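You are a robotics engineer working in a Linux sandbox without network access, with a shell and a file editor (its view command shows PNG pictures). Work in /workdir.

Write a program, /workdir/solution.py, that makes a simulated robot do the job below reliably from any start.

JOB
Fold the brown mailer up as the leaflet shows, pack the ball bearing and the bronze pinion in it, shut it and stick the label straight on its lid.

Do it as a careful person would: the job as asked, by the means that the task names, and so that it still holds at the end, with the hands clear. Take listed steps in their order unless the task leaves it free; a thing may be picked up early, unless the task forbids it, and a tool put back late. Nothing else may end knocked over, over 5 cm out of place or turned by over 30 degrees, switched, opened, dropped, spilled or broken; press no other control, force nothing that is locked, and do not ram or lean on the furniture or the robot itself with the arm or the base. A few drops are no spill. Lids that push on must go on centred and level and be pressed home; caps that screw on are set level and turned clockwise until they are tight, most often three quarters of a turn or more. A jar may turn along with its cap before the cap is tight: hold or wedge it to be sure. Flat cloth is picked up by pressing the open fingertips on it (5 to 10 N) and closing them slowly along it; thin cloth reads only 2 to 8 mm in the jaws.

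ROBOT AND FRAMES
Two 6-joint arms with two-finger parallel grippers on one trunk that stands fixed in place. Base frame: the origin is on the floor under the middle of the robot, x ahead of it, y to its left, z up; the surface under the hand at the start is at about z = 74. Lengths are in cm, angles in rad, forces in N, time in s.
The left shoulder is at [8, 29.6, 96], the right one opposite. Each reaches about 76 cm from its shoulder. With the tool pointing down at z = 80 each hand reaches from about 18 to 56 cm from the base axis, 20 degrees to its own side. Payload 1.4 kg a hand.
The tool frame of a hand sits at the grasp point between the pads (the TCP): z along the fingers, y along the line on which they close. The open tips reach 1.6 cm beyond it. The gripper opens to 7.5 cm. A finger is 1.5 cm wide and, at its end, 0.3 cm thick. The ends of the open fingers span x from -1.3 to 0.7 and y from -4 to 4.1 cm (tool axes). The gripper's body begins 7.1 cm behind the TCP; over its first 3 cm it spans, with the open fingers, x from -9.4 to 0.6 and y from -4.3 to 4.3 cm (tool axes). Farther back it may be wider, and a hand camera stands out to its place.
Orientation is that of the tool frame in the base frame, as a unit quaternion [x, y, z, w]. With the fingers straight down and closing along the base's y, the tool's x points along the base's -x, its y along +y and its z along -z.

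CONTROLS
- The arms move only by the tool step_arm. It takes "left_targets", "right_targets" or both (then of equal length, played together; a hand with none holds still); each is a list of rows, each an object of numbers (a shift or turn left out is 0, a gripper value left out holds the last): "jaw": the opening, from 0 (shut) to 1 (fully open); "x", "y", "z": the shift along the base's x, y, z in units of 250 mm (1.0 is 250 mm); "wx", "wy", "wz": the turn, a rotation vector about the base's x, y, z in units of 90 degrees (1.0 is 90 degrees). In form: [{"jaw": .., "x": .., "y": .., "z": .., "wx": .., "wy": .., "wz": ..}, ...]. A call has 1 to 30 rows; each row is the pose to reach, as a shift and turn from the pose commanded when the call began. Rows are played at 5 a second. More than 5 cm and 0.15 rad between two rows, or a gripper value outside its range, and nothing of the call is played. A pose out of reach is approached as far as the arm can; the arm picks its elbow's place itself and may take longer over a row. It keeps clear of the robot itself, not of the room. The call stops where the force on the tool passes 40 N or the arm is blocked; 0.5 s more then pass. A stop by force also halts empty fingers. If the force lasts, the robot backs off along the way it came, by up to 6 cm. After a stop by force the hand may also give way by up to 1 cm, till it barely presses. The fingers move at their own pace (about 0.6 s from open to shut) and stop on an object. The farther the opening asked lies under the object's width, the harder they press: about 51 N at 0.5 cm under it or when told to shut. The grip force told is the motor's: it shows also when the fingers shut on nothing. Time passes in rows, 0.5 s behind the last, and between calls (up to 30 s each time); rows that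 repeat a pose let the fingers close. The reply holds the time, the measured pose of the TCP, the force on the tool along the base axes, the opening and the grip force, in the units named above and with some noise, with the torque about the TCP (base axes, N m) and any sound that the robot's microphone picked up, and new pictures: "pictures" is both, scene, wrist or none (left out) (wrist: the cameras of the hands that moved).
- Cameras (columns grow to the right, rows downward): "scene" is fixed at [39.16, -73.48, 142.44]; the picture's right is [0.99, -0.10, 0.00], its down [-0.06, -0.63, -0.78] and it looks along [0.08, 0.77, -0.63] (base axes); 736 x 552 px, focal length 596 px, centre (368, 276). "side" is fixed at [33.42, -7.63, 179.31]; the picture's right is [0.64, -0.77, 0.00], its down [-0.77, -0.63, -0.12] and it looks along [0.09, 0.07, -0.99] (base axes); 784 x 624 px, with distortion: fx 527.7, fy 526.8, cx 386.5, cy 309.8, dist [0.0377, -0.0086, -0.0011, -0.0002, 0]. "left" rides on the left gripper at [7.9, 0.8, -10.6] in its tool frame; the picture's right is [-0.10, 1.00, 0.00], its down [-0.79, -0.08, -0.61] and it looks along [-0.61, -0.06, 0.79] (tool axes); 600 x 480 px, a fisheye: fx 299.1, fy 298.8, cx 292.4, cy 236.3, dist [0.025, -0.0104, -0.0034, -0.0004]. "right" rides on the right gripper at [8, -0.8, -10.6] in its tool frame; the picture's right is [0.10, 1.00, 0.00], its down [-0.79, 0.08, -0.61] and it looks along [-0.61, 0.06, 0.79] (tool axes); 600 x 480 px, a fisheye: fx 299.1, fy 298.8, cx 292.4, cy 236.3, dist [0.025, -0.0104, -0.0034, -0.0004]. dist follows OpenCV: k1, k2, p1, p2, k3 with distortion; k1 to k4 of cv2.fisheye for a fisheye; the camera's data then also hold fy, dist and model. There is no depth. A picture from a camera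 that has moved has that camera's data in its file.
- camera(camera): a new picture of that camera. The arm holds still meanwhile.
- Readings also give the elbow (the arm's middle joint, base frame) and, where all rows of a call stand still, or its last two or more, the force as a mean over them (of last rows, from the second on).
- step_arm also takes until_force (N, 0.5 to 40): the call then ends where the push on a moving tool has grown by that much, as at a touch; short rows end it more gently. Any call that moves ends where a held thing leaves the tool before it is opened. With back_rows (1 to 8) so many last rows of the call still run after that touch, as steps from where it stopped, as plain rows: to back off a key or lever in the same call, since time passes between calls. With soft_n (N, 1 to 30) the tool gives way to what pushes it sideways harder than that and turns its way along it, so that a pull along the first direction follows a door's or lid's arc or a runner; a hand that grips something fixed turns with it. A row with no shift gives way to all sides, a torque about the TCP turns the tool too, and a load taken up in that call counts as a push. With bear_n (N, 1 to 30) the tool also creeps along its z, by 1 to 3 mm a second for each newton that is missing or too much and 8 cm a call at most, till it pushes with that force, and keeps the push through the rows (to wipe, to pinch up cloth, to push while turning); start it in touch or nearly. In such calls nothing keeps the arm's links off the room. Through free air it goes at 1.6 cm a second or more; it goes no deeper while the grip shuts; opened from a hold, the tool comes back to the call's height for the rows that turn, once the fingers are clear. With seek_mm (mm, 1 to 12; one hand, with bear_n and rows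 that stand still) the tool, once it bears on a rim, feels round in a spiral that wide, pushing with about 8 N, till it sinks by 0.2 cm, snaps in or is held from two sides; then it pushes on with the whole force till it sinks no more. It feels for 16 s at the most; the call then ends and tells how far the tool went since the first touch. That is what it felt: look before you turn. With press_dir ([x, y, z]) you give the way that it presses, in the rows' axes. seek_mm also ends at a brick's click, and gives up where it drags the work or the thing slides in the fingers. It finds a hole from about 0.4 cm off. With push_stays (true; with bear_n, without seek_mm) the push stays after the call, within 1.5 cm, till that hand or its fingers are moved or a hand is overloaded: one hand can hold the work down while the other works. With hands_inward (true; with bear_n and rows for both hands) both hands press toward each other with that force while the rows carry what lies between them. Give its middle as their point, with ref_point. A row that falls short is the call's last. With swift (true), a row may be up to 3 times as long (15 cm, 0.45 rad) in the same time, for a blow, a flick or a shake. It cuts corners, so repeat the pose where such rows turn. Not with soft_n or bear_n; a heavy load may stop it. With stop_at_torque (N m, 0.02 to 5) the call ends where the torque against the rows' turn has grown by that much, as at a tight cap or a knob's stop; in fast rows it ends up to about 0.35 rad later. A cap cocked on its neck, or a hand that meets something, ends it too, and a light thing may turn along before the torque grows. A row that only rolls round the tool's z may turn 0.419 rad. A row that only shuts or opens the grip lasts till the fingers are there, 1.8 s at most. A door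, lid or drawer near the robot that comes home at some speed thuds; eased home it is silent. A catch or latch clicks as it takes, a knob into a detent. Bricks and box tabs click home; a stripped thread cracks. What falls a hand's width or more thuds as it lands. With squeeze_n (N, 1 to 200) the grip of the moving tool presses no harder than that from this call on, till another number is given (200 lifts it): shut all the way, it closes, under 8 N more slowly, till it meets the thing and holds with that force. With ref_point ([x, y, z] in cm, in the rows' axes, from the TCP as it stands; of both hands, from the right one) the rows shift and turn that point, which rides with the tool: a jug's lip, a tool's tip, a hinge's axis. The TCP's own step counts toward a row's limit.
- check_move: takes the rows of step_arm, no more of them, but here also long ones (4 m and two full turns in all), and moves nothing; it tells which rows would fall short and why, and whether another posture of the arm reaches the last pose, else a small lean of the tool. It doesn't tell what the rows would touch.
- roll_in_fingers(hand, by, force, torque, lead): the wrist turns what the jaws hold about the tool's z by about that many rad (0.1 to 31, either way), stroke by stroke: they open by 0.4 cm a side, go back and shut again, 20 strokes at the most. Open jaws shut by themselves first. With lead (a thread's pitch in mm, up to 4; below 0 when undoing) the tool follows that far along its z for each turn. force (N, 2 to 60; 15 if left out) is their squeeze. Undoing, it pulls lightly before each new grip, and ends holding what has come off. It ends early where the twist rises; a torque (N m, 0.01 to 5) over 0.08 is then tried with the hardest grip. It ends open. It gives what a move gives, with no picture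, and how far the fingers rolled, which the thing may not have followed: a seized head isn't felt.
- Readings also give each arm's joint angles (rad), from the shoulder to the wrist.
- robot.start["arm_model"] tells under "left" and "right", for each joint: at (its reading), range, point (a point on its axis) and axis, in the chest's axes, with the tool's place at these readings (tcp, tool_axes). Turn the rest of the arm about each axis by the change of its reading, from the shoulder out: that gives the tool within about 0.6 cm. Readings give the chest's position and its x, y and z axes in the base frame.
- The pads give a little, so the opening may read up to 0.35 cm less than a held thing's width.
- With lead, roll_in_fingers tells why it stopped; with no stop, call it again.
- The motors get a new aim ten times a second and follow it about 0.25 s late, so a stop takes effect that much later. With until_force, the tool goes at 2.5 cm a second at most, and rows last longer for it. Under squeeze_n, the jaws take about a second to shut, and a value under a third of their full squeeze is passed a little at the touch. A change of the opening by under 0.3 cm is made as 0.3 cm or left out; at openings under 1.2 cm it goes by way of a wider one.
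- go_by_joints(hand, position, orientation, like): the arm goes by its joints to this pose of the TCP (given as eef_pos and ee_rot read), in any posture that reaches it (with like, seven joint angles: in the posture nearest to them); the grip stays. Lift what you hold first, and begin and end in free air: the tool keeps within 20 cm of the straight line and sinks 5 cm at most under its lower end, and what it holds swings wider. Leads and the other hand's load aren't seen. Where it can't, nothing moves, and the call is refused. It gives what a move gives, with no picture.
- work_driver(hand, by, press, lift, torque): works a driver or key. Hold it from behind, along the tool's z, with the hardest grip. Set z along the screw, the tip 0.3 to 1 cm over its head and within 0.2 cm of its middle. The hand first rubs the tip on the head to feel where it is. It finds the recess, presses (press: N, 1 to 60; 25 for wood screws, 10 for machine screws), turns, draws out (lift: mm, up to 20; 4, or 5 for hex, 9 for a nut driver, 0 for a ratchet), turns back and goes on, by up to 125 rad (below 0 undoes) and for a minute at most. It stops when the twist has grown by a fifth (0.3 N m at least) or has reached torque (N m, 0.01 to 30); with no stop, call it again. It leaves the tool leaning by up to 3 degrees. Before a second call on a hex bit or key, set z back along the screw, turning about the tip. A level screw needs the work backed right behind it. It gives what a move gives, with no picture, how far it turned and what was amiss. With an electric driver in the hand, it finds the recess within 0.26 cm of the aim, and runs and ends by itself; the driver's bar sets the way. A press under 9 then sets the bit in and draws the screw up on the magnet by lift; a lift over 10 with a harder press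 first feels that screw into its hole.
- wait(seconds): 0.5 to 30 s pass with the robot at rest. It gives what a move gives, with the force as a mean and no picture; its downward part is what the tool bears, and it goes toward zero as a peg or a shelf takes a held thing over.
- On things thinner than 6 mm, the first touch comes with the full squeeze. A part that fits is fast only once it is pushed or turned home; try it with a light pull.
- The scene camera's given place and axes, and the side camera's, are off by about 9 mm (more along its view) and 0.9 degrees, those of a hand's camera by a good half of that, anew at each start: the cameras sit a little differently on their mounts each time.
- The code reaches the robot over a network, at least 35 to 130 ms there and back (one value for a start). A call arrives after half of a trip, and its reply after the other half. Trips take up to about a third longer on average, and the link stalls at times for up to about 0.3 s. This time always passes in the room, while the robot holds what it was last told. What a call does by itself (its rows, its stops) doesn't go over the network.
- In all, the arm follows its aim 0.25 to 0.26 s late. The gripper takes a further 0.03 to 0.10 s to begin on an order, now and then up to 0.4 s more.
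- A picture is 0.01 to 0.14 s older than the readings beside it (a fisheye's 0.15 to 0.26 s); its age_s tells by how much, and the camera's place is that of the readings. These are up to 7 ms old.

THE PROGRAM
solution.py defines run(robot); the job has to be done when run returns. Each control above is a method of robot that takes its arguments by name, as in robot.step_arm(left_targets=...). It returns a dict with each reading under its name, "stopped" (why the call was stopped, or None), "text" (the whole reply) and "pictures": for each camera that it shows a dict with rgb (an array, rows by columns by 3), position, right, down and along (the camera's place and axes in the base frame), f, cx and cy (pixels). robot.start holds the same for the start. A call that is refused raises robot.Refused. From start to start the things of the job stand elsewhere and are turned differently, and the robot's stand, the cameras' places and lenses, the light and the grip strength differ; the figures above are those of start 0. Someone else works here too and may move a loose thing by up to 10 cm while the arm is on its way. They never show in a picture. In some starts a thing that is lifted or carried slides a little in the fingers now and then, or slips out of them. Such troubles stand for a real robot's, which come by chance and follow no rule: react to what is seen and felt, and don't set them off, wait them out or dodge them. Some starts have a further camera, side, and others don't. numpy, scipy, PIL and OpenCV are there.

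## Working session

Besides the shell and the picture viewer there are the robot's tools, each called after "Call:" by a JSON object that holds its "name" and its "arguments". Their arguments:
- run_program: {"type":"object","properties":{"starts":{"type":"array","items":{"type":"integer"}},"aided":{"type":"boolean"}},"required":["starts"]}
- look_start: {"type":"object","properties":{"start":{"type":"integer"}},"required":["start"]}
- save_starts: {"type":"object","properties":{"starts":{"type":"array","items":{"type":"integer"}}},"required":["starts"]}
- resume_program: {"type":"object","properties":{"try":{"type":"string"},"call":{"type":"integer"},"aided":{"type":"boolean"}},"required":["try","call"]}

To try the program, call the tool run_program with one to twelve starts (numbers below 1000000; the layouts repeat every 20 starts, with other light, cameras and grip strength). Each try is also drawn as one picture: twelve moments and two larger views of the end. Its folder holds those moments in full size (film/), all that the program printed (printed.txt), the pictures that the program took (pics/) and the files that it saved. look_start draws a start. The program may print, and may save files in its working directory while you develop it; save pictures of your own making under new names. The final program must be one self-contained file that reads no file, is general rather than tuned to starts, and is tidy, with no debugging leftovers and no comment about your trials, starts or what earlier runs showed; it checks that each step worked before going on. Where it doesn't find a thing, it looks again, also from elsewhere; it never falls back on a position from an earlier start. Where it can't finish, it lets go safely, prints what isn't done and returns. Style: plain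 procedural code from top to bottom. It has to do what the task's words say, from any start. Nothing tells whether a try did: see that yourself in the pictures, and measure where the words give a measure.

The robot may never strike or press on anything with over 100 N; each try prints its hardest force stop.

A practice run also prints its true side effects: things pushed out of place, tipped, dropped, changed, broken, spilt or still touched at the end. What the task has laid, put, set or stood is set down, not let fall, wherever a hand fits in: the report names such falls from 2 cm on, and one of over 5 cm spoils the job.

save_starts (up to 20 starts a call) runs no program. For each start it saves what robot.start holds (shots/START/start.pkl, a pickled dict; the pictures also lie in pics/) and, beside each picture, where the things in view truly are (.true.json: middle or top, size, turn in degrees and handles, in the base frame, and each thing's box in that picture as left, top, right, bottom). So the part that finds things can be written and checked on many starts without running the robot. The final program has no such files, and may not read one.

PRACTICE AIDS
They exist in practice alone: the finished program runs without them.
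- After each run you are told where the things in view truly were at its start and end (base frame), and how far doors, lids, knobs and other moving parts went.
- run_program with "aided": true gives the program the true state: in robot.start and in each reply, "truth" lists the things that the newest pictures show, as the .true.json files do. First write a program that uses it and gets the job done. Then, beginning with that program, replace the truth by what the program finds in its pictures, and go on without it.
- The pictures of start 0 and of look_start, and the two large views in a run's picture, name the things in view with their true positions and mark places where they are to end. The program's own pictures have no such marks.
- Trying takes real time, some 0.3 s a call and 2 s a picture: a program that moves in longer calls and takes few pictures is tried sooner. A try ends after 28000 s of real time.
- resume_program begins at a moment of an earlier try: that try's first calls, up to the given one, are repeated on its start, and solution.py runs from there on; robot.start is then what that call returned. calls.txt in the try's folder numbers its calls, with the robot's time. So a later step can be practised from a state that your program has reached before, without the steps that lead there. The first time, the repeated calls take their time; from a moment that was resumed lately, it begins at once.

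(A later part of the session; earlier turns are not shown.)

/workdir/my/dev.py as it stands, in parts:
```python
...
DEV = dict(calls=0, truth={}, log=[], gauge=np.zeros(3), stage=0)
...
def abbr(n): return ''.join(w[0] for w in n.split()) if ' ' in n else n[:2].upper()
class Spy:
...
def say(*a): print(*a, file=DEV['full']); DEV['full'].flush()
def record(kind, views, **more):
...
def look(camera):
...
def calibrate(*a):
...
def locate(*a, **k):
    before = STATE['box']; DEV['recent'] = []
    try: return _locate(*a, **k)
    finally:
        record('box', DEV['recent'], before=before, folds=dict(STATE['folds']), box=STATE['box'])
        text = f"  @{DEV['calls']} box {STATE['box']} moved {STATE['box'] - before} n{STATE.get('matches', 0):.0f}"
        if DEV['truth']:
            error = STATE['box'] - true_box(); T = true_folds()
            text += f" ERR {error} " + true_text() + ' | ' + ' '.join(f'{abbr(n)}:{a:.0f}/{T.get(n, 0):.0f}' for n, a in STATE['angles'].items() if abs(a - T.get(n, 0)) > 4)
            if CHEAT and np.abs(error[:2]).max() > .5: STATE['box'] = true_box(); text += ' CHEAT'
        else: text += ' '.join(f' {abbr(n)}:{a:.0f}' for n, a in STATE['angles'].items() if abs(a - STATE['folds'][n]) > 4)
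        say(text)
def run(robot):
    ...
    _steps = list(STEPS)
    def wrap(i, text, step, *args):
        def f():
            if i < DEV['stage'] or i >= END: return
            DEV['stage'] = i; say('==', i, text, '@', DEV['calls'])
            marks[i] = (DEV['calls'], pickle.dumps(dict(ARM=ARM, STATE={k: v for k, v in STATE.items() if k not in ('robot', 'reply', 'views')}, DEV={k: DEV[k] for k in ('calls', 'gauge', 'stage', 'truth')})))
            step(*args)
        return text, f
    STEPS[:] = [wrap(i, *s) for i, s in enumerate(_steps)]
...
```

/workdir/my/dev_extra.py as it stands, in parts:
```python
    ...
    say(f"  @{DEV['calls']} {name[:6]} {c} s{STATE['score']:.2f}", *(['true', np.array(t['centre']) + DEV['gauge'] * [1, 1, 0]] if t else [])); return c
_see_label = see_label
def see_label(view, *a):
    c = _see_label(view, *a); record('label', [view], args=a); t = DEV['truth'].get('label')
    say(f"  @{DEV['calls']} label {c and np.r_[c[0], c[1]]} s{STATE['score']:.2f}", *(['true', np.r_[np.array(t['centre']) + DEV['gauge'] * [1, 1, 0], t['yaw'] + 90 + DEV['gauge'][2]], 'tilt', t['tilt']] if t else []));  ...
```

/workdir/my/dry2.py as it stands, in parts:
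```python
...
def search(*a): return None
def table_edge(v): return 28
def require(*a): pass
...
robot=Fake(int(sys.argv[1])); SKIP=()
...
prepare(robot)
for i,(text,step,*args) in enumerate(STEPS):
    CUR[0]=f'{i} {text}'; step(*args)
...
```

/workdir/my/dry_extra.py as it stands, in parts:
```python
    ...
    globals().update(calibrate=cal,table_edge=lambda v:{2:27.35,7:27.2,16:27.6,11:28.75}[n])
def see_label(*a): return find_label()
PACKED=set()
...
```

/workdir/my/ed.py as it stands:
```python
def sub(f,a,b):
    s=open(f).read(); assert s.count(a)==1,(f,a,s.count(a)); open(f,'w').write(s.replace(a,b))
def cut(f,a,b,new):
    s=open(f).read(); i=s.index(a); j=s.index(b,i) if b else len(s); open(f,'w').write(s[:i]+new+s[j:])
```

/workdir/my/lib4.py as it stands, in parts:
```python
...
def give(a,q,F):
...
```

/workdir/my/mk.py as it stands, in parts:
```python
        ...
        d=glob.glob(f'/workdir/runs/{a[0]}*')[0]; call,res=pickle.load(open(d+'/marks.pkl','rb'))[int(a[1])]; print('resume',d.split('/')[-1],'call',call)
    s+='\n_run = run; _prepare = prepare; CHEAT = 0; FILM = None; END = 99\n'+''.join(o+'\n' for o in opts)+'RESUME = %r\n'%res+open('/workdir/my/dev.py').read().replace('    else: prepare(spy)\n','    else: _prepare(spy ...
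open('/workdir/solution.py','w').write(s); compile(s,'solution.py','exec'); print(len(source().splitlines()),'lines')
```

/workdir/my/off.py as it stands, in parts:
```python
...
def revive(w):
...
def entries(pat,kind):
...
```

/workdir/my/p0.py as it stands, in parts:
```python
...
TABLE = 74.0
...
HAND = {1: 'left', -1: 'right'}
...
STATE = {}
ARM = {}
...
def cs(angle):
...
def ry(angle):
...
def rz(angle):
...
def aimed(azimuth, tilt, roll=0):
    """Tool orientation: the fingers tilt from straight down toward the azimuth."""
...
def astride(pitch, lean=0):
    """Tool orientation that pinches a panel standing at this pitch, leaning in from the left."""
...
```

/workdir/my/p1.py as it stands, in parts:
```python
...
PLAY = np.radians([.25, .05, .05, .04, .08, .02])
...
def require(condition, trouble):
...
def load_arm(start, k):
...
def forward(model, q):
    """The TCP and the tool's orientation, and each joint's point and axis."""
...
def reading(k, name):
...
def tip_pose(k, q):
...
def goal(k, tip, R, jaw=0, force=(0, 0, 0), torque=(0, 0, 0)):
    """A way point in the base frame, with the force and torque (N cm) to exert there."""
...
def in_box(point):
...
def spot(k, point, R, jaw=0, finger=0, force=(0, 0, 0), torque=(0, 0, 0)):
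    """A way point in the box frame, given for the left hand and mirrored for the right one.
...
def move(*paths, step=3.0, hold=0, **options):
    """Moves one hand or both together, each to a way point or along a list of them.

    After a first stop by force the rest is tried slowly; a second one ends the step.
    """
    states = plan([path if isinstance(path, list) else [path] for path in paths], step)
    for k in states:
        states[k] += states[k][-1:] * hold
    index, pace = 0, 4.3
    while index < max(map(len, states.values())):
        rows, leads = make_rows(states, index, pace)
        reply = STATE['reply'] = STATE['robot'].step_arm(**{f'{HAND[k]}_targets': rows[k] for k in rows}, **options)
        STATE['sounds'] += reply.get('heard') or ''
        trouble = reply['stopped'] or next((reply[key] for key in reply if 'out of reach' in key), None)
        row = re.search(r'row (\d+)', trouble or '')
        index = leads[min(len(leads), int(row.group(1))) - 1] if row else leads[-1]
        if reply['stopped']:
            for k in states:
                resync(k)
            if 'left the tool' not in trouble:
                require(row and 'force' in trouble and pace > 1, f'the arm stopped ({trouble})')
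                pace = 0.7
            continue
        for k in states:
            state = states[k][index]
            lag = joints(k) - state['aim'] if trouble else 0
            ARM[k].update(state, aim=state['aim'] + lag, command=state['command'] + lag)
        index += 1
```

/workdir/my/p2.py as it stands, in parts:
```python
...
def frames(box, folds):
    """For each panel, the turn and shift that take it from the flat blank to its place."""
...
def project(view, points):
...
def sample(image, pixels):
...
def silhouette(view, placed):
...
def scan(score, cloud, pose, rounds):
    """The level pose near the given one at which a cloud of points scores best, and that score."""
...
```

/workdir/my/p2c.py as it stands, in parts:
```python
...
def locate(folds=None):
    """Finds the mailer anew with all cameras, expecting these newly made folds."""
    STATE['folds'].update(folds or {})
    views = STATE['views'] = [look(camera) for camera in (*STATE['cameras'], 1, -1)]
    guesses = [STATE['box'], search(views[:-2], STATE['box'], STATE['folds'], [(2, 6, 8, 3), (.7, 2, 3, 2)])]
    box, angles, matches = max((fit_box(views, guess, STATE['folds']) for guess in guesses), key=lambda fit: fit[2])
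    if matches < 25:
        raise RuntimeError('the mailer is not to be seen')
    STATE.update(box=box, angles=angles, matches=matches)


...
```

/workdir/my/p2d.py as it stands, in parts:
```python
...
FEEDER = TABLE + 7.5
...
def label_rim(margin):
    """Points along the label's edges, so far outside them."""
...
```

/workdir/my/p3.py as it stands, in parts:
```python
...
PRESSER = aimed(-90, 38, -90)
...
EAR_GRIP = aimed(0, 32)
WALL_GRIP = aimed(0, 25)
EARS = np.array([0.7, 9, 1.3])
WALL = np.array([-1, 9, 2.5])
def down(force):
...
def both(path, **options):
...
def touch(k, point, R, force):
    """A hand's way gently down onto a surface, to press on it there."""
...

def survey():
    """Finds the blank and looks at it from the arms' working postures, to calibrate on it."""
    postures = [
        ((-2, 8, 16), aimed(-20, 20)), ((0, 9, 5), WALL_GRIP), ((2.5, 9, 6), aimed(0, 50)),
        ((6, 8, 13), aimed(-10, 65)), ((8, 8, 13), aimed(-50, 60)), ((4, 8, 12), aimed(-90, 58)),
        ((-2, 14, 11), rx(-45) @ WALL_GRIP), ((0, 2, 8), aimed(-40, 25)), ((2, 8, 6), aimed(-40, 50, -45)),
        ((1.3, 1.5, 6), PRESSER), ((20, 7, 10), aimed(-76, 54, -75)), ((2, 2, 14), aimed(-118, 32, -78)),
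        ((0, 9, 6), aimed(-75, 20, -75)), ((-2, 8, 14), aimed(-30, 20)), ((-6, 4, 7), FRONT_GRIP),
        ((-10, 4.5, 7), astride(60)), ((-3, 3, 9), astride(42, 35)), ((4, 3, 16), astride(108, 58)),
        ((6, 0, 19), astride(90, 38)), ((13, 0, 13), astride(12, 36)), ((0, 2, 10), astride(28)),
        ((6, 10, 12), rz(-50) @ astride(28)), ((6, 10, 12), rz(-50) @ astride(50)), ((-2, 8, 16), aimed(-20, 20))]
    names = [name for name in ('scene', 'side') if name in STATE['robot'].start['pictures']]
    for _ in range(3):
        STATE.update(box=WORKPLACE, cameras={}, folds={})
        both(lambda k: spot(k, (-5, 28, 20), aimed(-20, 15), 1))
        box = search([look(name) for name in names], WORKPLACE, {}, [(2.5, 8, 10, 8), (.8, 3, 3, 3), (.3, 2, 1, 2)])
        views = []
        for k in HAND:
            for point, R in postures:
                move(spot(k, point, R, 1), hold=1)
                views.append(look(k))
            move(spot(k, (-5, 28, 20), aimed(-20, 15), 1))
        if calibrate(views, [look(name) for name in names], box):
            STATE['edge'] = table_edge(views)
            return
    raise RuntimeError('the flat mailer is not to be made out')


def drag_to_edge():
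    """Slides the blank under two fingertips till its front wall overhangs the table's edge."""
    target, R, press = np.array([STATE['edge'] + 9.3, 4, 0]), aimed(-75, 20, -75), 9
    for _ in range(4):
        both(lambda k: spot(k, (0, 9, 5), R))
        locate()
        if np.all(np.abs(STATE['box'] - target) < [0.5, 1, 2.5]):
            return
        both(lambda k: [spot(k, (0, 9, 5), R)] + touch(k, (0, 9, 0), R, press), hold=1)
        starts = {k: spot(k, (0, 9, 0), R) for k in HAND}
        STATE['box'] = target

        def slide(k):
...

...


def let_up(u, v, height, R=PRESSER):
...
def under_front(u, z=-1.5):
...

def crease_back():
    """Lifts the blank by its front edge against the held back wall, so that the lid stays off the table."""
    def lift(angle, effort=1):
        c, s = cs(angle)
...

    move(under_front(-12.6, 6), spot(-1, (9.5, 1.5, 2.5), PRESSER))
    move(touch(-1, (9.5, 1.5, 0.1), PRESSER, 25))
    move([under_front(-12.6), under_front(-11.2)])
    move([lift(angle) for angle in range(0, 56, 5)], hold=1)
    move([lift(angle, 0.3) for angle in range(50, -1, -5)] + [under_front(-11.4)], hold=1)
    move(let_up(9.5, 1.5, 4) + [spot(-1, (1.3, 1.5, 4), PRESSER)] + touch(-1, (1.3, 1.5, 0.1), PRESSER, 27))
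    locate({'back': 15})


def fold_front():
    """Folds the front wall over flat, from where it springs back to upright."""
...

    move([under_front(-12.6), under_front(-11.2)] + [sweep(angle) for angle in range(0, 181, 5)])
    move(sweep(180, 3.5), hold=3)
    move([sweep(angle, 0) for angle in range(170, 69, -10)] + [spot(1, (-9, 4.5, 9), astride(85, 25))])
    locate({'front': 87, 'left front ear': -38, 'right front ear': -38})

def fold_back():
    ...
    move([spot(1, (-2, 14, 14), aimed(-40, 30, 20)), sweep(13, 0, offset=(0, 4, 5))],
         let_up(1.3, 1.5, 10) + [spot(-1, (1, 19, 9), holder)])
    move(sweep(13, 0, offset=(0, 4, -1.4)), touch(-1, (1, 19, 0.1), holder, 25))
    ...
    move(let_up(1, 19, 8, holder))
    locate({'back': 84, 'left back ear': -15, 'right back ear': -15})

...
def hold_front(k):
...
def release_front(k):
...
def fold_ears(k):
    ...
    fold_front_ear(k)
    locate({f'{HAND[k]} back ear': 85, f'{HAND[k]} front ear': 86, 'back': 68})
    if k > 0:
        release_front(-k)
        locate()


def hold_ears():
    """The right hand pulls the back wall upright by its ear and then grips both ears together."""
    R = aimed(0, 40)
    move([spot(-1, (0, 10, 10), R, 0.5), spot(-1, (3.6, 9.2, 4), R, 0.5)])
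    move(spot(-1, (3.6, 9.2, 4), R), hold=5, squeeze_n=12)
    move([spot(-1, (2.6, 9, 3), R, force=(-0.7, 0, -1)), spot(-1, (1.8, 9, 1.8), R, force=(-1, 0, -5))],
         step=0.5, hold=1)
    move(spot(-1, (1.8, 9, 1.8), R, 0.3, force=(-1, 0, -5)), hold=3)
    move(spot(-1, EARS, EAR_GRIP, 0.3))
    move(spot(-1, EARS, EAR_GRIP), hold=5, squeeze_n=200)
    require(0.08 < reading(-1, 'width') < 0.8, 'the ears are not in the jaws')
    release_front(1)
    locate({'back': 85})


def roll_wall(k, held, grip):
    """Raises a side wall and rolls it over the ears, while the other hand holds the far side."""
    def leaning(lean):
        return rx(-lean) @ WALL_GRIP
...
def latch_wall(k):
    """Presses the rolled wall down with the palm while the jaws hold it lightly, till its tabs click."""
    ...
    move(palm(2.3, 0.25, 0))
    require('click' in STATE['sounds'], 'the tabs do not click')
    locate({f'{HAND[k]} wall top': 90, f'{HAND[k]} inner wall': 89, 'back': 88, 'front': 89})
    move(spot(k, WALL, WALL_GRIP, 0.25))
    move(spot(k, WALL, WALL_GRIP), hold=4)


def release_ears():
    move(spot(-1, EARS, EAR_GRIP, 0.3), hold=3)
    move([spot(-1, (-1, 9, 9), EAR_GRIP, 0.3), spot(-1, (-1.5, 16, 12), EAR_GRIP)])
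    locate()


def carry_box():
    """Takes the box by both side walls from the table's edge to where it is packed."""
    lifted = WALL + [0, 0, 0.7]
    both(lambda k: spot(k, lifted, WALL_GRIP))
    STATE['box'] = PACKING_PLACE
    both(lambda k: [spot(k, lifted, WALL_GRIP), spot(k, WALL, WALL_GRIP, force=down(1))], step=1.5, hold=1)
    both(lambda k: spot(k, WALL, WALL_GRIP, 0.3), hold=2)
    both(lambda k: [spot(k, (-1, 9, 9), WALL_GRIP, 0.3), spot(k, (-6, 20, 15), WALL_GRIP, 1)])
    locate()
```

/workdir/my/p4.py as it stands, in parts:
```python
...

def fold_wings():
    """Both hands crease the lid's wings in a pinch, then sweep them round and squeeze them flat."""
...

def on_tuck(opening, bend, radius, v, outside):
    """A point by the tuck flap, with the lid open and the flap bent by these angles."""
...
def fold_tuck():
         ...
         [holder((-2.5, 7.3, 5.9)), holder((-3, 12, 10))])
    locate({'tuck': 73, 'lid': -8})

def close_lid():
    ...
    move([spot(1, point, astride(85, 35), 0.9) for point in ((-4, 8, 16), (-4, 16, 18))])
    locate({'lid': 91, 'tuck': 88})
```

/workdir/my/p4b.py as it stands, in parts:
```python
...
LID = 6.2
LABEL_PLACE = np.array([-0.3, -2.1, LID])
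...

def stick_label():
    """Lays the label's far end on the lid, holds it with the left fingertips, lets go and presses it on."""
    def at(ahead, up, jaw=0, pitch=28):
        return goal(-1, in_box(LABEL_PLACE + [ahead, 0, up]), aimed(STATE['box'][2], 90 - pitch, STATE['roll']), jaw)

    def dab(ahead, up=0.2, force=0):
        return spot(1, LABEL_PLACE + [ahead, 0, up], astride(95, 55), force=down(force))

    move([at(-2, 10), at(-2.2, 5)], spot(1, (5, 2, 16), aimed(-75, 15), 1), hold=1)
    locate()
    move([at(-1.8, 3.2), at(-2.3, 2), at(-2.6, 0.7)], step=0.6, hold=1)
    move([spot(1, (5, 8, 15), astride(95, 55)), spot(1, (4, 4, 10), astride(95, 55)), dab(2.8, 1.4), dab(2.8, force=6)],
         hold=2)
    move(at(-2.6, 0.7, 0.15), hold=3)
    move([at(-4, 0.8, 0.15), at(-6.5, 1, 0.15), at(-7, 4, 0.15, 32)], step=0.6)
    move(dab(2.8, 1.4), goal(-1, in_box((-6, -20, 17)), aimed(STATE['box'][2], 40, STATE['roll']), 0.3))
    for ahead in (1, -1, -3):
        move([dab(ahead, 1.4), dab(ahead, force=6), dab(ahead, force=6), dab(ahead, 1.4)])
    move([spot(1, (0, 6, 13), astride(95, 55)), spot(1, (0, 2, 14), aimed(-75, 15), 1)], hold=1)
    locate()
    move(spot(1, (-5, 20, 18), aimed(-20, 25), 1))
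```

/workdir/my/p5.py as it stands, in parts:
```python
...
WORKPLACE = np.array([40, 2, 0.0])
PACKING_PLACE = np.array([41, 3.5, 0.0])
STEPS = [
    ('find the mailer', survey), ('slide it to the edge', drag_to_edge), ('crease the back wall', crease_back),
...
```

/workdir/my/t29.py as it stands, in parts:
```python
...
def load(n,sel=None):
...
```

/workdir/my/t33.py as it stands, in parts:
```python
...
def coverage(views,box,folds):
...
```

View /workdir/my/a.png

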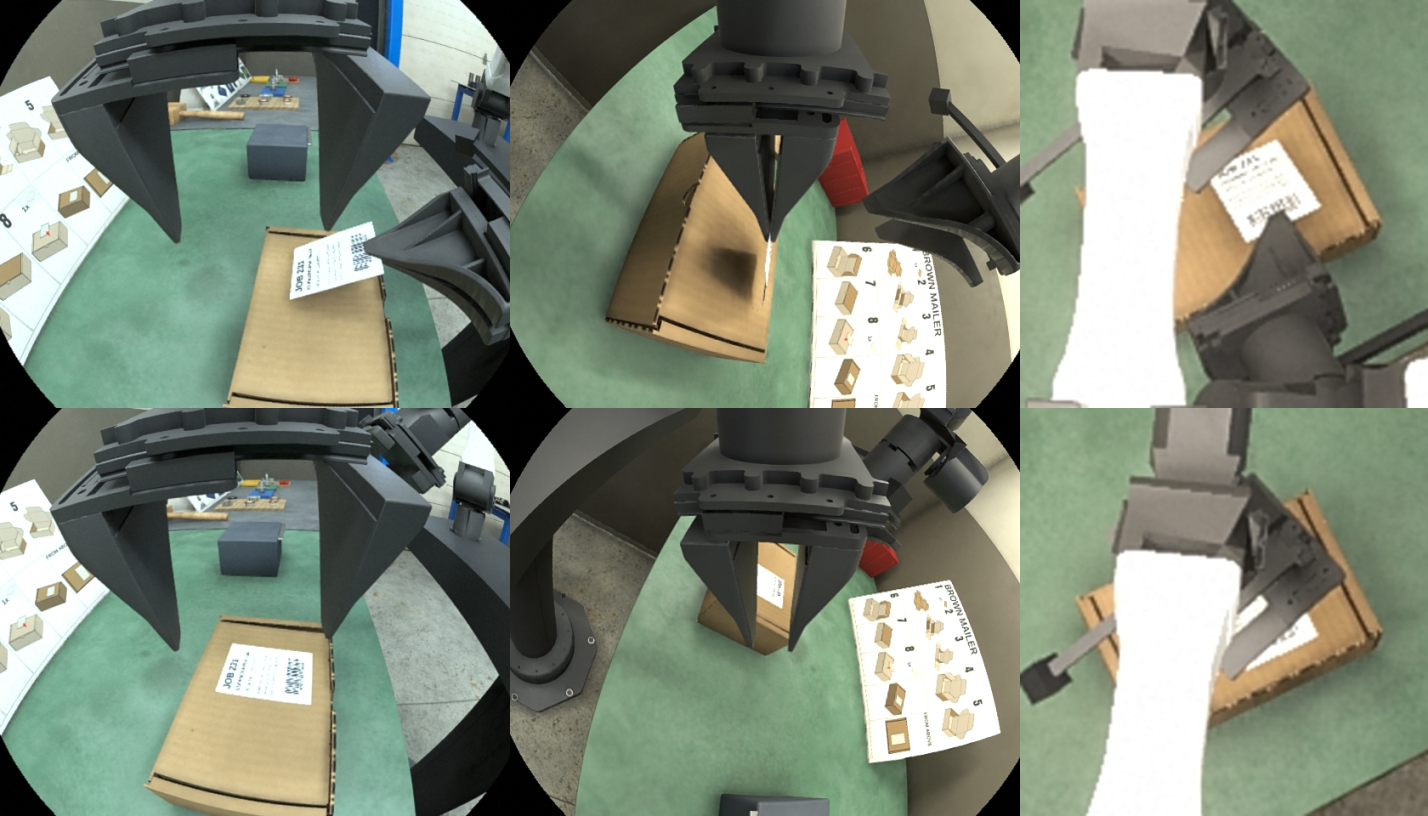

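```bash
cd /workdir/my; mkdir -p bak063; cp p*.py dev*.py dry*.py bak063/; python3 - <<'E'
from ed import *
# ---- checks
sub('p2c.py',"def table_edge(",'''def coverage(folds):
    """How much more card than table (cm2) the last views show within the outline that these folds give."""
    placed = frames(STATE['box'], {**STATE['angles'], **folds})
    return sum((silhouette(view, placed) * (view['card'] - view['table'])).sum()
               * (np.linalg.norm(view['p'] - placed['base'][1]) / view['f']) ** 2 for view in STATE['views'])


def confirm(folds):
    """Finds the mailer anew and checks that no lesser fold fits the pictures better than these."""
    before = {name: STATE['folds'].get(name, 0) for name in folds}
    locate(folds)
    rivals = {name: max((coverage({name: angle}), angle) for angle in np.linspace(before[name], folds[name], 5)[:-1])
              for name in folds}
    short = {name: angle for name, (area, angle) in rivals.items() if area > coverage({}) + 25}
    STATE['folds'].update(short)
    require(not short, f"the {' and the '.join(short)} did not stay folded")


def table_edge(''')
sub('p2c.py',"    if matches < 25:\n        raise RuntimeError('the mailer is not to be seen')\n","    require(matches > 25, 'the mailer is not to be seen')\n")
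# ---- label vision in any plane
cut('p2d.py',"def see_label(",None,'''def fit_label(views, plane, pose, reach, turns):
    """The white label's pose near the given one within a plane (its axes and origin), and how well it fits."""
    blues = [np.log(view['rgb'][..., 2] + 6) for view in views]

    def score(points):
        rims = [np.split(sample(blue, project(view, points @ plane[0].T + plane[1])), 2, 1)
                for view, blue in zip(views, blues)]
        return sum(np.tanh((inside - outside) / 0.4).mean(1) for inside, outside in rims)

    for margin, rounds in ((0.35, [(0.4, int(reach / 0.4), 6, turns)]), (0.12, [(.12, 4, 1.5, 4), (.04, 3, .4, 4)])):
        pose, best = scan(score, np.r_[label_rim(-margin), label_rim(margin)], pose, rounds)
    STATE['score'] = best
    return pose, best


def see_label(view, near, z, reach):
    """The centre and the heading of the label that lies level at this height; or None."""
    pose, best = fit_label([view], (np.eye(3), (0, 0, z)), near, reach, 9)
    return (np.array([*pose[:2], z]), pose[2]) if best > 0.4 else None


def label_in_hand(azimuth, pitch):
    """The label's pose in the right jaws, from the fingertips: ahead, to the left and turned; or None."""
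    views, tip = [STATE['views'][0], STATE['views'][-2]], tip_now(-1)[0]
    pose, best = max((fit_label(views, (rz(azimuth) @ ry(pitch + droop), tip), (2.6, 0, 0), 2, 6)
                      for droop in range(-4, 17, 2)), key=lambda fit: fit[1])
    STATE['score'] = best
    return pose if best > 0.45 else None
''')
# ---- folding
cut('p3.py',"    for _ in range(3):\n        STATE.update(box=WORKPLACE","def drag_to_edge",'''    STATE.update(box=WORKPLACE, cameras={}, folds={})
    both(parked)
    box = search([look(name) for name in names], WORKPLACE, {}, [(2.5, 8, 10, 8), (.8, 3, 3, 3), (.3, 2, 1, 2)])
    views = []
    for k in HAND:
        for point, R in postures:
            move(spot(k, point, R, 1), hold=1)
            views.append(look(k))
        move(parked(k))
    require(calibrate(views, [look(name) for name in names], box), 'the flat mailer is not to be made out')
    STATE['edge'] = table_edge(views)


''')
sub('p3.py',"def survey():",'''def parked(k):
    side = [[1, 0, 0], [0, k, 0], [0, 0, 1]]
    return goal(k, (35, 2 + 28 * k, TABLE + 20), side @ aimed(-20, 15) @ side, 1)


def survey():''')
cut('p3.py',"def crease_back():","    def lift(",'''def get_under_front(u):
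    """The right hand holds the blank down at u, and a left finger goes under its overhanging edge."""
    move(under_front(-12.6, 8), [spot(-1, (u, 1.5, z), PRESSER) for z in (9, 2.5)])
    move(touch(-1, (u, 1.5, 0.1), PRESSER, 26))
    move([under_front(-12.6), under_front(-11.2)])


def crease_back():
    """Lifts the blank by its front edge against the held back wall, so that the lid stays off the table."""
''')
cut('p3.py',"    move(under_front(-12.6, 6), spot(-1, (9.5","    move([lift(angle) for","    drag_to_edge()\n    get_under_front(9.5)\n")
cut('p3.py',"    move(let_up(9.5, 1.5, 4)","def fold_front():",'''    move([under_front(-13), under_front(-13, 8)], let_up(9.5, 1.5, 9))
    confirm({'back': 15})


''')
sub('p3.py',"    move([under_front(-12.6), under_front(-11.2)] + [sweep(angle) for angle in range(0, 181, 5)])","    get_under_front(1.3)\n    move([sweep(angle) for angle in range(0, 181, 5)])")
sub('p3.py',"    locate({'front': 87, 'left front ear': -38, 'right front ear': -38})","    move(spot(1, (-5, 12, 14), astride(80, 25)), let_up(1.3, 1.5, 10))\n    STATE['folds'].update({'left front ear': -38, 'right front ear': -38})\n    confirm({'front': 87})")
sub('p3.py',"         let_up(1.3, 1.5, 10) + [spot(-1, (1, 19, 9), holder)])","         spot(-1, (1, 19, 9), holder))")
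sub('p3.py',"    locate({'back': 84, 'left back ear': -15, 'right back ear': -15})","    STATE['folds'].update({'left back ear': -17, 'right back ear': -17})\n    confirm({'back': 85})")
cut('p3.py',"    locate({f'{HAND[k]} back ear': 85","def roll_wall",'''    release_front(-k)
    STATE['folds']['back'] = 71
    confirm({f'{HAND[k]} back ear': 87, f'{HAND[k]} front ear': 87})


def hold_ears():
    """The right hand pulls the back wall upright by its ear and then grips both ears together."""
    R, pull = aimed(0, 40), (-1, 0, -5)
    hold_front(1)
    move([spot(-1, (0, 10, 10), R, 0.5), spot(-1, (3.6, 9.2, 4), R, 0.5)])
    move(spot(-1, (3.6, 9.2, 4), R), hold=5, squeeze_n=12)
    move([spot(-1, (2.6, 9, 3), R, force=(-0.7, 0, -1)), spot(-1, (1.8, 9, 1.8), R, force=pull)], step=0.5, hold=1)
    move(spot(-1, (1.8, 9, 1.8), R, 0.3, force=pull), hold=3)
    move(spot(-1, EARS, EAR_GRIP, 0.3))
    move(spot(-1, EARS, EAR_GRIP), hold=5, squeeze_n=200)
    release_front(1)
    require(0.08 < reading(-1, 'width') < 0.8, 'the ears are not in the jaws')
    locate({'back': 83})
    require(STATE['angles']['back'] > 81, 'the back wall does not stand upright')


''')
cut('p3.py',"    require('click' in STATE['sounds']",None,'''    require('click' in STATE['sounds'], 'the tabs do not click')
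    folds = {'wall top': 90, 'inner wall': 89, 'front ear': 90, 'back ear': 90}
    locate({'back': 88, 'front': 88, **{f'{HAND[k]} {name}': angle for name, angle in folds.items()}})


def above_wall(k):
    return [spot(k, (-1, 9, 9), WALL_GRIP, 0.3), spot(k, (-3, 16, 13), WALL_GRIP, 0.3)]


def grip_wall(k):
    move(spot(k, WALL, WALL_GRIP, 0.3))
    move(spot(k, WALL, WALL_GRIP), hold=4, squeeze_n=200)
    require(0.6 < reading(k, 'width') < 1.1, 'the side wall is not in the jaws')


def fold_left_wall():
    roll_wall(1, EARS, EAR_GRIP)
    latch_wall(1)
    move(spot(1, WALL, WALL_GRIP, 0.3), spot(-1, EARS, EAR_GRIP, 0.3), hold=3)
    both(above_wall)
    locate()


def hold_left_wall():
    move(above_wall(1)[::-1])
    grip_wall(1)
    locate()


def fold_right_wall():
    """Rolls and latches the wall, then carries the box from the table's edge to where it is packed."""
    roll_wall(-1, WALL, WALL_GRIP)
    latch_wall(-1)
    grip_wall(-1)
    lifted = WALL + [0, 0, 0.7]
    both(lambda k: spot(k, lifted, WALL_GRIP))
    STATE['box'] = PACKING_PLACE
    both(lambda k: [spot(k, lifted, WALL_GRIP), spot(k, WALL, WALL_GRIP, force=down(1))], step=1.5, hold=1)
    both(lambda k: spot(k, WALL, WALL_GRIP, 0.3), hold=2)
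    both(lambda k: above_wall(k)[:1] + [spot(k, (-6, 20, 15), WALL_GRIP, 1)])
    locate()
''')
# ---- wings
cut('p4.py',"def fold_wings():","def on_tuck",'''def by_wing(k, v, ahead, angle, **more):
    """A way point half way up the open lid, so far ahead of it, with the jaws set for a wing at this angle."""
    return spot(k, (6.11 - ahead, v, 12.4), aimed(angle - 90, 58 + angle / 11), **more)


def crease_wings():
    """Both hands pinch the lid's wings and turn them forward."""
    def pinch(k, angle, radius, jaw=0, twist=0):
        c, s = cs(angle)
        return by_wing(k, 8.23 + radius * c, radius * s, angle, jaw=jaw, torque=(0, 0, twist))

    both(lambda k: [spot(k, (0, 20, 17), aimed(-45, 40), 0.5), pinch(k, 0, 8, 0.5), pinch(k, 0, 2, 0.5)])
    both(lambda k: pinch(k, 0, 2), hold=4, squeeze_n=200)
    both(lambda k: [pinch(k, angle, 2, 0, min(angle, 15)) for angle in range(10, 91, 10)], hold=2)
    both(lambda k: [pinch(k, angle, 2) for angle in range(80, 39, -10)] + [pinch(k, 40, 2, 0.3)], hold=2)
    both(lambda k: [pinch(k, 40, 7, 0.3), pinch(k, 0, 7)])
    STATE['folds']['lid'] = 0
    confirm({'left wing': 42, 'right wing': 42})


def fold_wings():
    """A finger of each hand sweeps a wing round, and then the jaws squeeze it flat on the lid."""
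    def sweep(k, angle, effort=1):
        c, s = cs(angle)
        r = np.interp(angle, [90, 150], [3.4, 2.6])
        ahead = r * s - 0.3 * c
        force = np.array([-max(c, 0), -s, 0]) * effort * np.interp(angle, [45, 95], [0, 11]) / r
        return by_wing(k, 8.23 + r * c + 0.3 * s, ahead, 0, jaw=max(0, ahead + 0.8) / 7.5, finger=-1, force=force)

    both(lambda k: [by_wing(k, 15.2, 0, 0)] + [sweep(k, angle) for angle in range(0, 91, 10)], hold=1)
    both(lambda k: [sweep(k, angle) for angle in range(100, 141, 10)], hold=1)
    both(lambda k: [sweep(k, 155, 0.5), by_wing(k, 5.63, 0.3, 0, jaw=0.07)], hold=4)
    both(lambda k: [sweep(k, angle, 0) for angle in range(150, 69, -20)], hold=1)
    both(lambda k: [by_wing(k, 15, 3, 0, jaw=0.55, finger=-1), spot(k, (2, 20, 18), aimed(-45, 40))])
    confirm({'left wing': 93, 'right wing': 93})


''')
sub('p4.py',"    locate({'tuck': 73, 'lid': -8})","    STATE['folds']['lid'] = -8\n    confirm({'tuck': 73})")
sub('p4.py',"    locate({'lid': 91, 'tuck': 88})","    confirm({'lid': 91})\n    STATE['folds']['tuck'] = 88")
# ---- label
cut('p4b.py',"def stick_label():",None,'''def stick_label():
    """Lays the label's far end on the lid, holds it with the left fingertips, lets go and presses it on."""
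    def at(ahead, up, jaw=0, pitch=28):
        azimuth = STATE['box'][2] - held[2]
        tip = in_box(LABEL_PLACE + [ahead, 0, up]) - rz(azimuth) @ [*held[:2], 0]
        return goal(-1, tip, aimed(azimuth, 90 - pitch, STATE['roll']), jaw)

    def dab(ahead, left=0, up=0.2, force=0):
        return spot(1, LABEL_PLACE + [ahead, left, up], astride(95, 55), force=down(force))

    lookout, held = spot(1, (4, 3, 16), aimed(-75, 15), 1), np.array([2.6, 0, 0])
    move([at(0.6, 10), at(0.4, 5.5)], lookout, hold=1)
    azimuth = STATE['box'][2]
    locate()
    held = label_in_hand(azimuth, 28)
    require(held is not None, 'the label is not in the jaws')
    move([at(0.8, 4.5), at(0.8, 3.2), at(0.3, 2), at(0, 0.7)], step=0.6, hold=1)
    move([spot(1, point, astride(95, 55)) for point in ((5, 8, 15), (4, 4, 10))] + [dab(2.8, 0, 1.4), dab(2.8, force=6)],
         hold=2)
    move(at(0, 0.7, 0.15), hold=3)
    move([at(-1.4, 0.8, 0.15), at(-3.9, 1, 0.15), at(-4.4, 4, 0.15, 32)], step=0.6)
    move(dab(2.8, 0, 1.4), goal(-1, in_box((-6, -20, 17)), aimed(STATE['box'][2], 40, STATE['roll']), 0.3))
    for left in (0, 1.9, -1.9):
        for ahead in (2.9, 1, -1, -2.9):
            move([dab(ahead, left, 1.4), dab(ahead, left, force=6), dab(ahead, left, force=6), dab(ahead, left, 1.4)])
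    move([spot(1, (0, 6, 13), astride(95, 55)), lookout], hold=1)
    locate()
    found = see_label(STATE['views'][-2], (*in_box(LABEL_PLACE)[:2], STATE['box'][2]), TABLE + LID, 3)
    move(parked(1))
    require(found and abs(found[1] - STATE['box'][2]) < 6, 'the label does not lie straight on the lid')
''')
cut('p5.py',"STEPS = [",None,'''# What each step does, how often it is tried, and its function with its arguments.
STEPS = [
    ('find the mailer', 3, survey),
    ('crease the back wall', 3, crease_back),
    ('fold the front wall', 3, fold_front),
    ('fold the back wall', 3, fold_back),
    ('fold the left ears', 3, fold_ears, 1),
    ('fold the right ears', 3, fold_ears, -1),
    ('hold the ears', 4, hold_ears),
    ('fold the left wall', 1, fold_left_wall),
    ('hold the left wall', 3, hold_left_wall),
    ('fold the right wall', 1, fold_right_wall),
    ('pack the ball bearing', 2, pack, 'ball bearing', 1.9, 2.3, 42),
    ('pack the bronze pinion', 2, pack, 'bronze pinion', -1.6, -2.3, 23),
    ('crease the wings', 3, crease_wings),
    ('fold the wings', 3, fold_wings),
    ('fold the tuck flap', 3, fold_tuck),
    ('shut the lid', 3, close_lid),
    ('peel the label', 3, peel_label),
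    ('stick the label on', 1, stick_label)]


def let_go():
    """Each hand sets down what it carries, opens a little, draws back along its fingers and parks."""
    for k in HAND:
        tip, R = tip_now(k)
        if reading(k, 'width') > 3 and reading(k, 'grip_force') > 10:
            move(goal(k, [*tip[:2], TABLE + 0.4], R), step=1, until_force=10)
            tip, R = tip_now(k)
        jaw = min(1, reading(k, 'width') / 7.5 + 0.15)
        move(goal(k, tip, R, jaw), hold=3, squeeze_n=200)
        clear = tip - 5 * R[:, 2] + [0, 0, 2]
        move([goal(k, point, R, jaw) for point in (clear, [*clear[:2], max(clear[2], TABLE + 13)])] + [parked(k)])


def attempt(step, *arguments):
    """Runs a step; returns what went wrong, or None."""
    try:
        step(*arguments)
    except (RuntimeError, STATE['robot'].Refused) as trouble:
        return str(trouble)
    return None


def prepare(robot):
    STATE.update(robot=robot, reply=robot.start, sounds='')
    for k in HAND:
        load_arm(robot.start, k)


def run(robot):
    prepare(robot)
    for index, (name, tries, *step) in enumerate(STEPS):
        for _ in range(tries):
            trouble = attempt(*step)
            if not trouble:
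                break
            print(f'Could not {name}: {trouble}.')
            attempt(let_go)
            if index:
                attempt(locate)
        else:
            print('Not done:', ', '.join(left[0] for left in STEPS[index:]))
            return
''')
sub('p1.py',"            if 'left the tool' not in trouble:","            if 'until_force' in options:\n                return\n            if 'left the tool' not in trouble:")
# ---- harness
sub('dev.py',"def wrap(i, text, step, *args):","def wrap(i, text, tries, step, *args):")
sub('dev.py',"            marks[i] = (DEV['calls']","            marks[i if i not in marks else i + 100] = (DEV['calls']")
sub('dev.py',"            step(*args)\n        return text, f","            try: step(*args)\n            except Exception as e: say('  FAILED', repr(e)); raise\n        return text, tries, f")
sub('dev.py',"if abs(a - T.get(n, 0)) > 4)","if abs(a - T.get(n, 0)) > 4 and 'ear' not in n or (n, DEV['stage']) in (('back', 6), ('lid', 14), ('lid', 15)))")
sub('dry2.py',"for i,(text,step,*args) in","for i,(text,_,step,*args) in")
cut('dev_extra.py',"_see_label = see_label",None,'''_see_label = see_label
def true_label():
    t = DEV['truth'].get('label'); return ['true', np.r_[np.array(t['centre']) + DEV['gauge'] * [1, 1, 0], t['yaw'] + 90 + DEV['gauge'][2]], 'tilt', t['tilt']] if t else []
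def see_label(view, *a):
    c = _see_label(view, *a); record('label', [view], args=a)
    say(f"  @{DEV['calls']} label {c and np.r_[c[0], c[1]]} s{STATE['score']:.2f}", *true_label(), *(['inbox', rz(-STATE['box'][2]) @ (c[0] - in_box((0, 0, 0))), round(c[1] - STATE['box'][2], 1)] if c and a[1] < FEEDER else [])); return c
_label_in_hand = label_in_hand
def label_in_hand(*a):
    c = _label_in_hand(*a); record('held', STATE['views'], args=a, tip=tip_now(-1)[0]); say(f"  @{DEV['calls']} held {c} s{STATE['score']:.2f} tip {tip_now(-1)[0]} az {a[0]:.1f}", *true_label()); return c
_confirm = confirm
def confirm(folds):
    before = {n: STATE['folds'].get(n, 0) for n in folds}
    try: _confirm(folds)
    finally:
        if 'views' in STATE: say('  gains', *(f"{abbr(n)}{np.array([coverage({n: a}) - coverage({}) for a in np.linspace(before[n], folds[n], 5)[:-1]]).round().astype(int)}" for n in folds))
''')
E
cat >> dry_extra.py <<'E'
def confirm(f): locate(f)
def label_in_hand(*a): return np.array([2.6,0,0])
STATE['views']=[0,0,0]
E
cat > t40.py <<'E'
from off import *
import time
for e in entries('060_start1','box'):
    if e['stage']==20:
        V=[revive(w) for w in e['views']]; STATE['views']=V; T=e['truth']['label']
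        if T['tilt']>10:
            st=pickle.loads(pickle.load(open('/workdir/runs/060_start1/marks.pkl','rb'))[20][1]); ARM.update(st['ARM']); w=V[-1]
            tip_now=lambda k: tip_pose(k,w['q']-w['way']*PLAY); az=st['STATE']['box'][2]; t=time.time()
            print(label_in_hand(az,28),STATE['score'],tip_now(-1)[0],az,np.array(T['centre'])+e['gauge']*[1,1,0],T['yaw']+90+e['gauge'][2],time.time()-t)
            for d in range(-4,17,2): print(d,*(np.r_[fit_label(vs,(rz(az)@ry(28+d),tip_now(-1)[0]),(2.6,0,0),2,6)].round(2).tolist() for vs in ([V[0]],[V[-2]],[V[0],V[-2]])))
        else: print(see_label(V[-2],(*e['box'][:2],0),80.2,4),STATE['score'],np.array(T['centre'])+e['gauge']*[1,1,0],T['yaw']+90+e['gauge'][2])
E
python3 t40.py; python3 dry2.py 16 "usecal(16)"; python3 dry2.py 7 "usecal(7)"
```

```text
1 crease the back wall right table -6.5 58 plate
2 fold the front wall right table -3.9 64 plate
9 fold the right wall right table -0.0 160 plate
16 peel the label right feeder 0.6 231 fm row 0 [ 45.5 -32.2  82.9] [ 51.7 -27.6  77.7]
calls 253
1 crease the back wall right table -6.1 58 plate
2 fold the front wall right table -3.5 64 plate
3 fold the back wall right platform 2.1 72 cam
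9 fold the right wall right table 0.4 160 plate
16 peel the label right feeder 0.5 225 fm row 0 [ 47.5 -25.   83. ] [ 53.9 -28.9  77.7]
17 stick the label on arms 1.5 228 fm fm
calls 247Traceback (most recent call last):
  File "/workdir/my/t40.py", line 9, in <module>
    print(label_in_hand(az,28),STATE['score'],tip_now(-1)[0],az,np.array(T['centre'])+e['gauge']*[1,1,0],T['yaw']+90+e['gauge'][2],time.time()-t)
          ~~~~~~~~~~~~~^^^^^^^
  File "<string>", line 666, in label_in_hand
  File "<string>", line 150, in tip_now
  File "<string>", line 137, in joints
  File "<string>", line 133, in reading
KeyError: 'reply'
```

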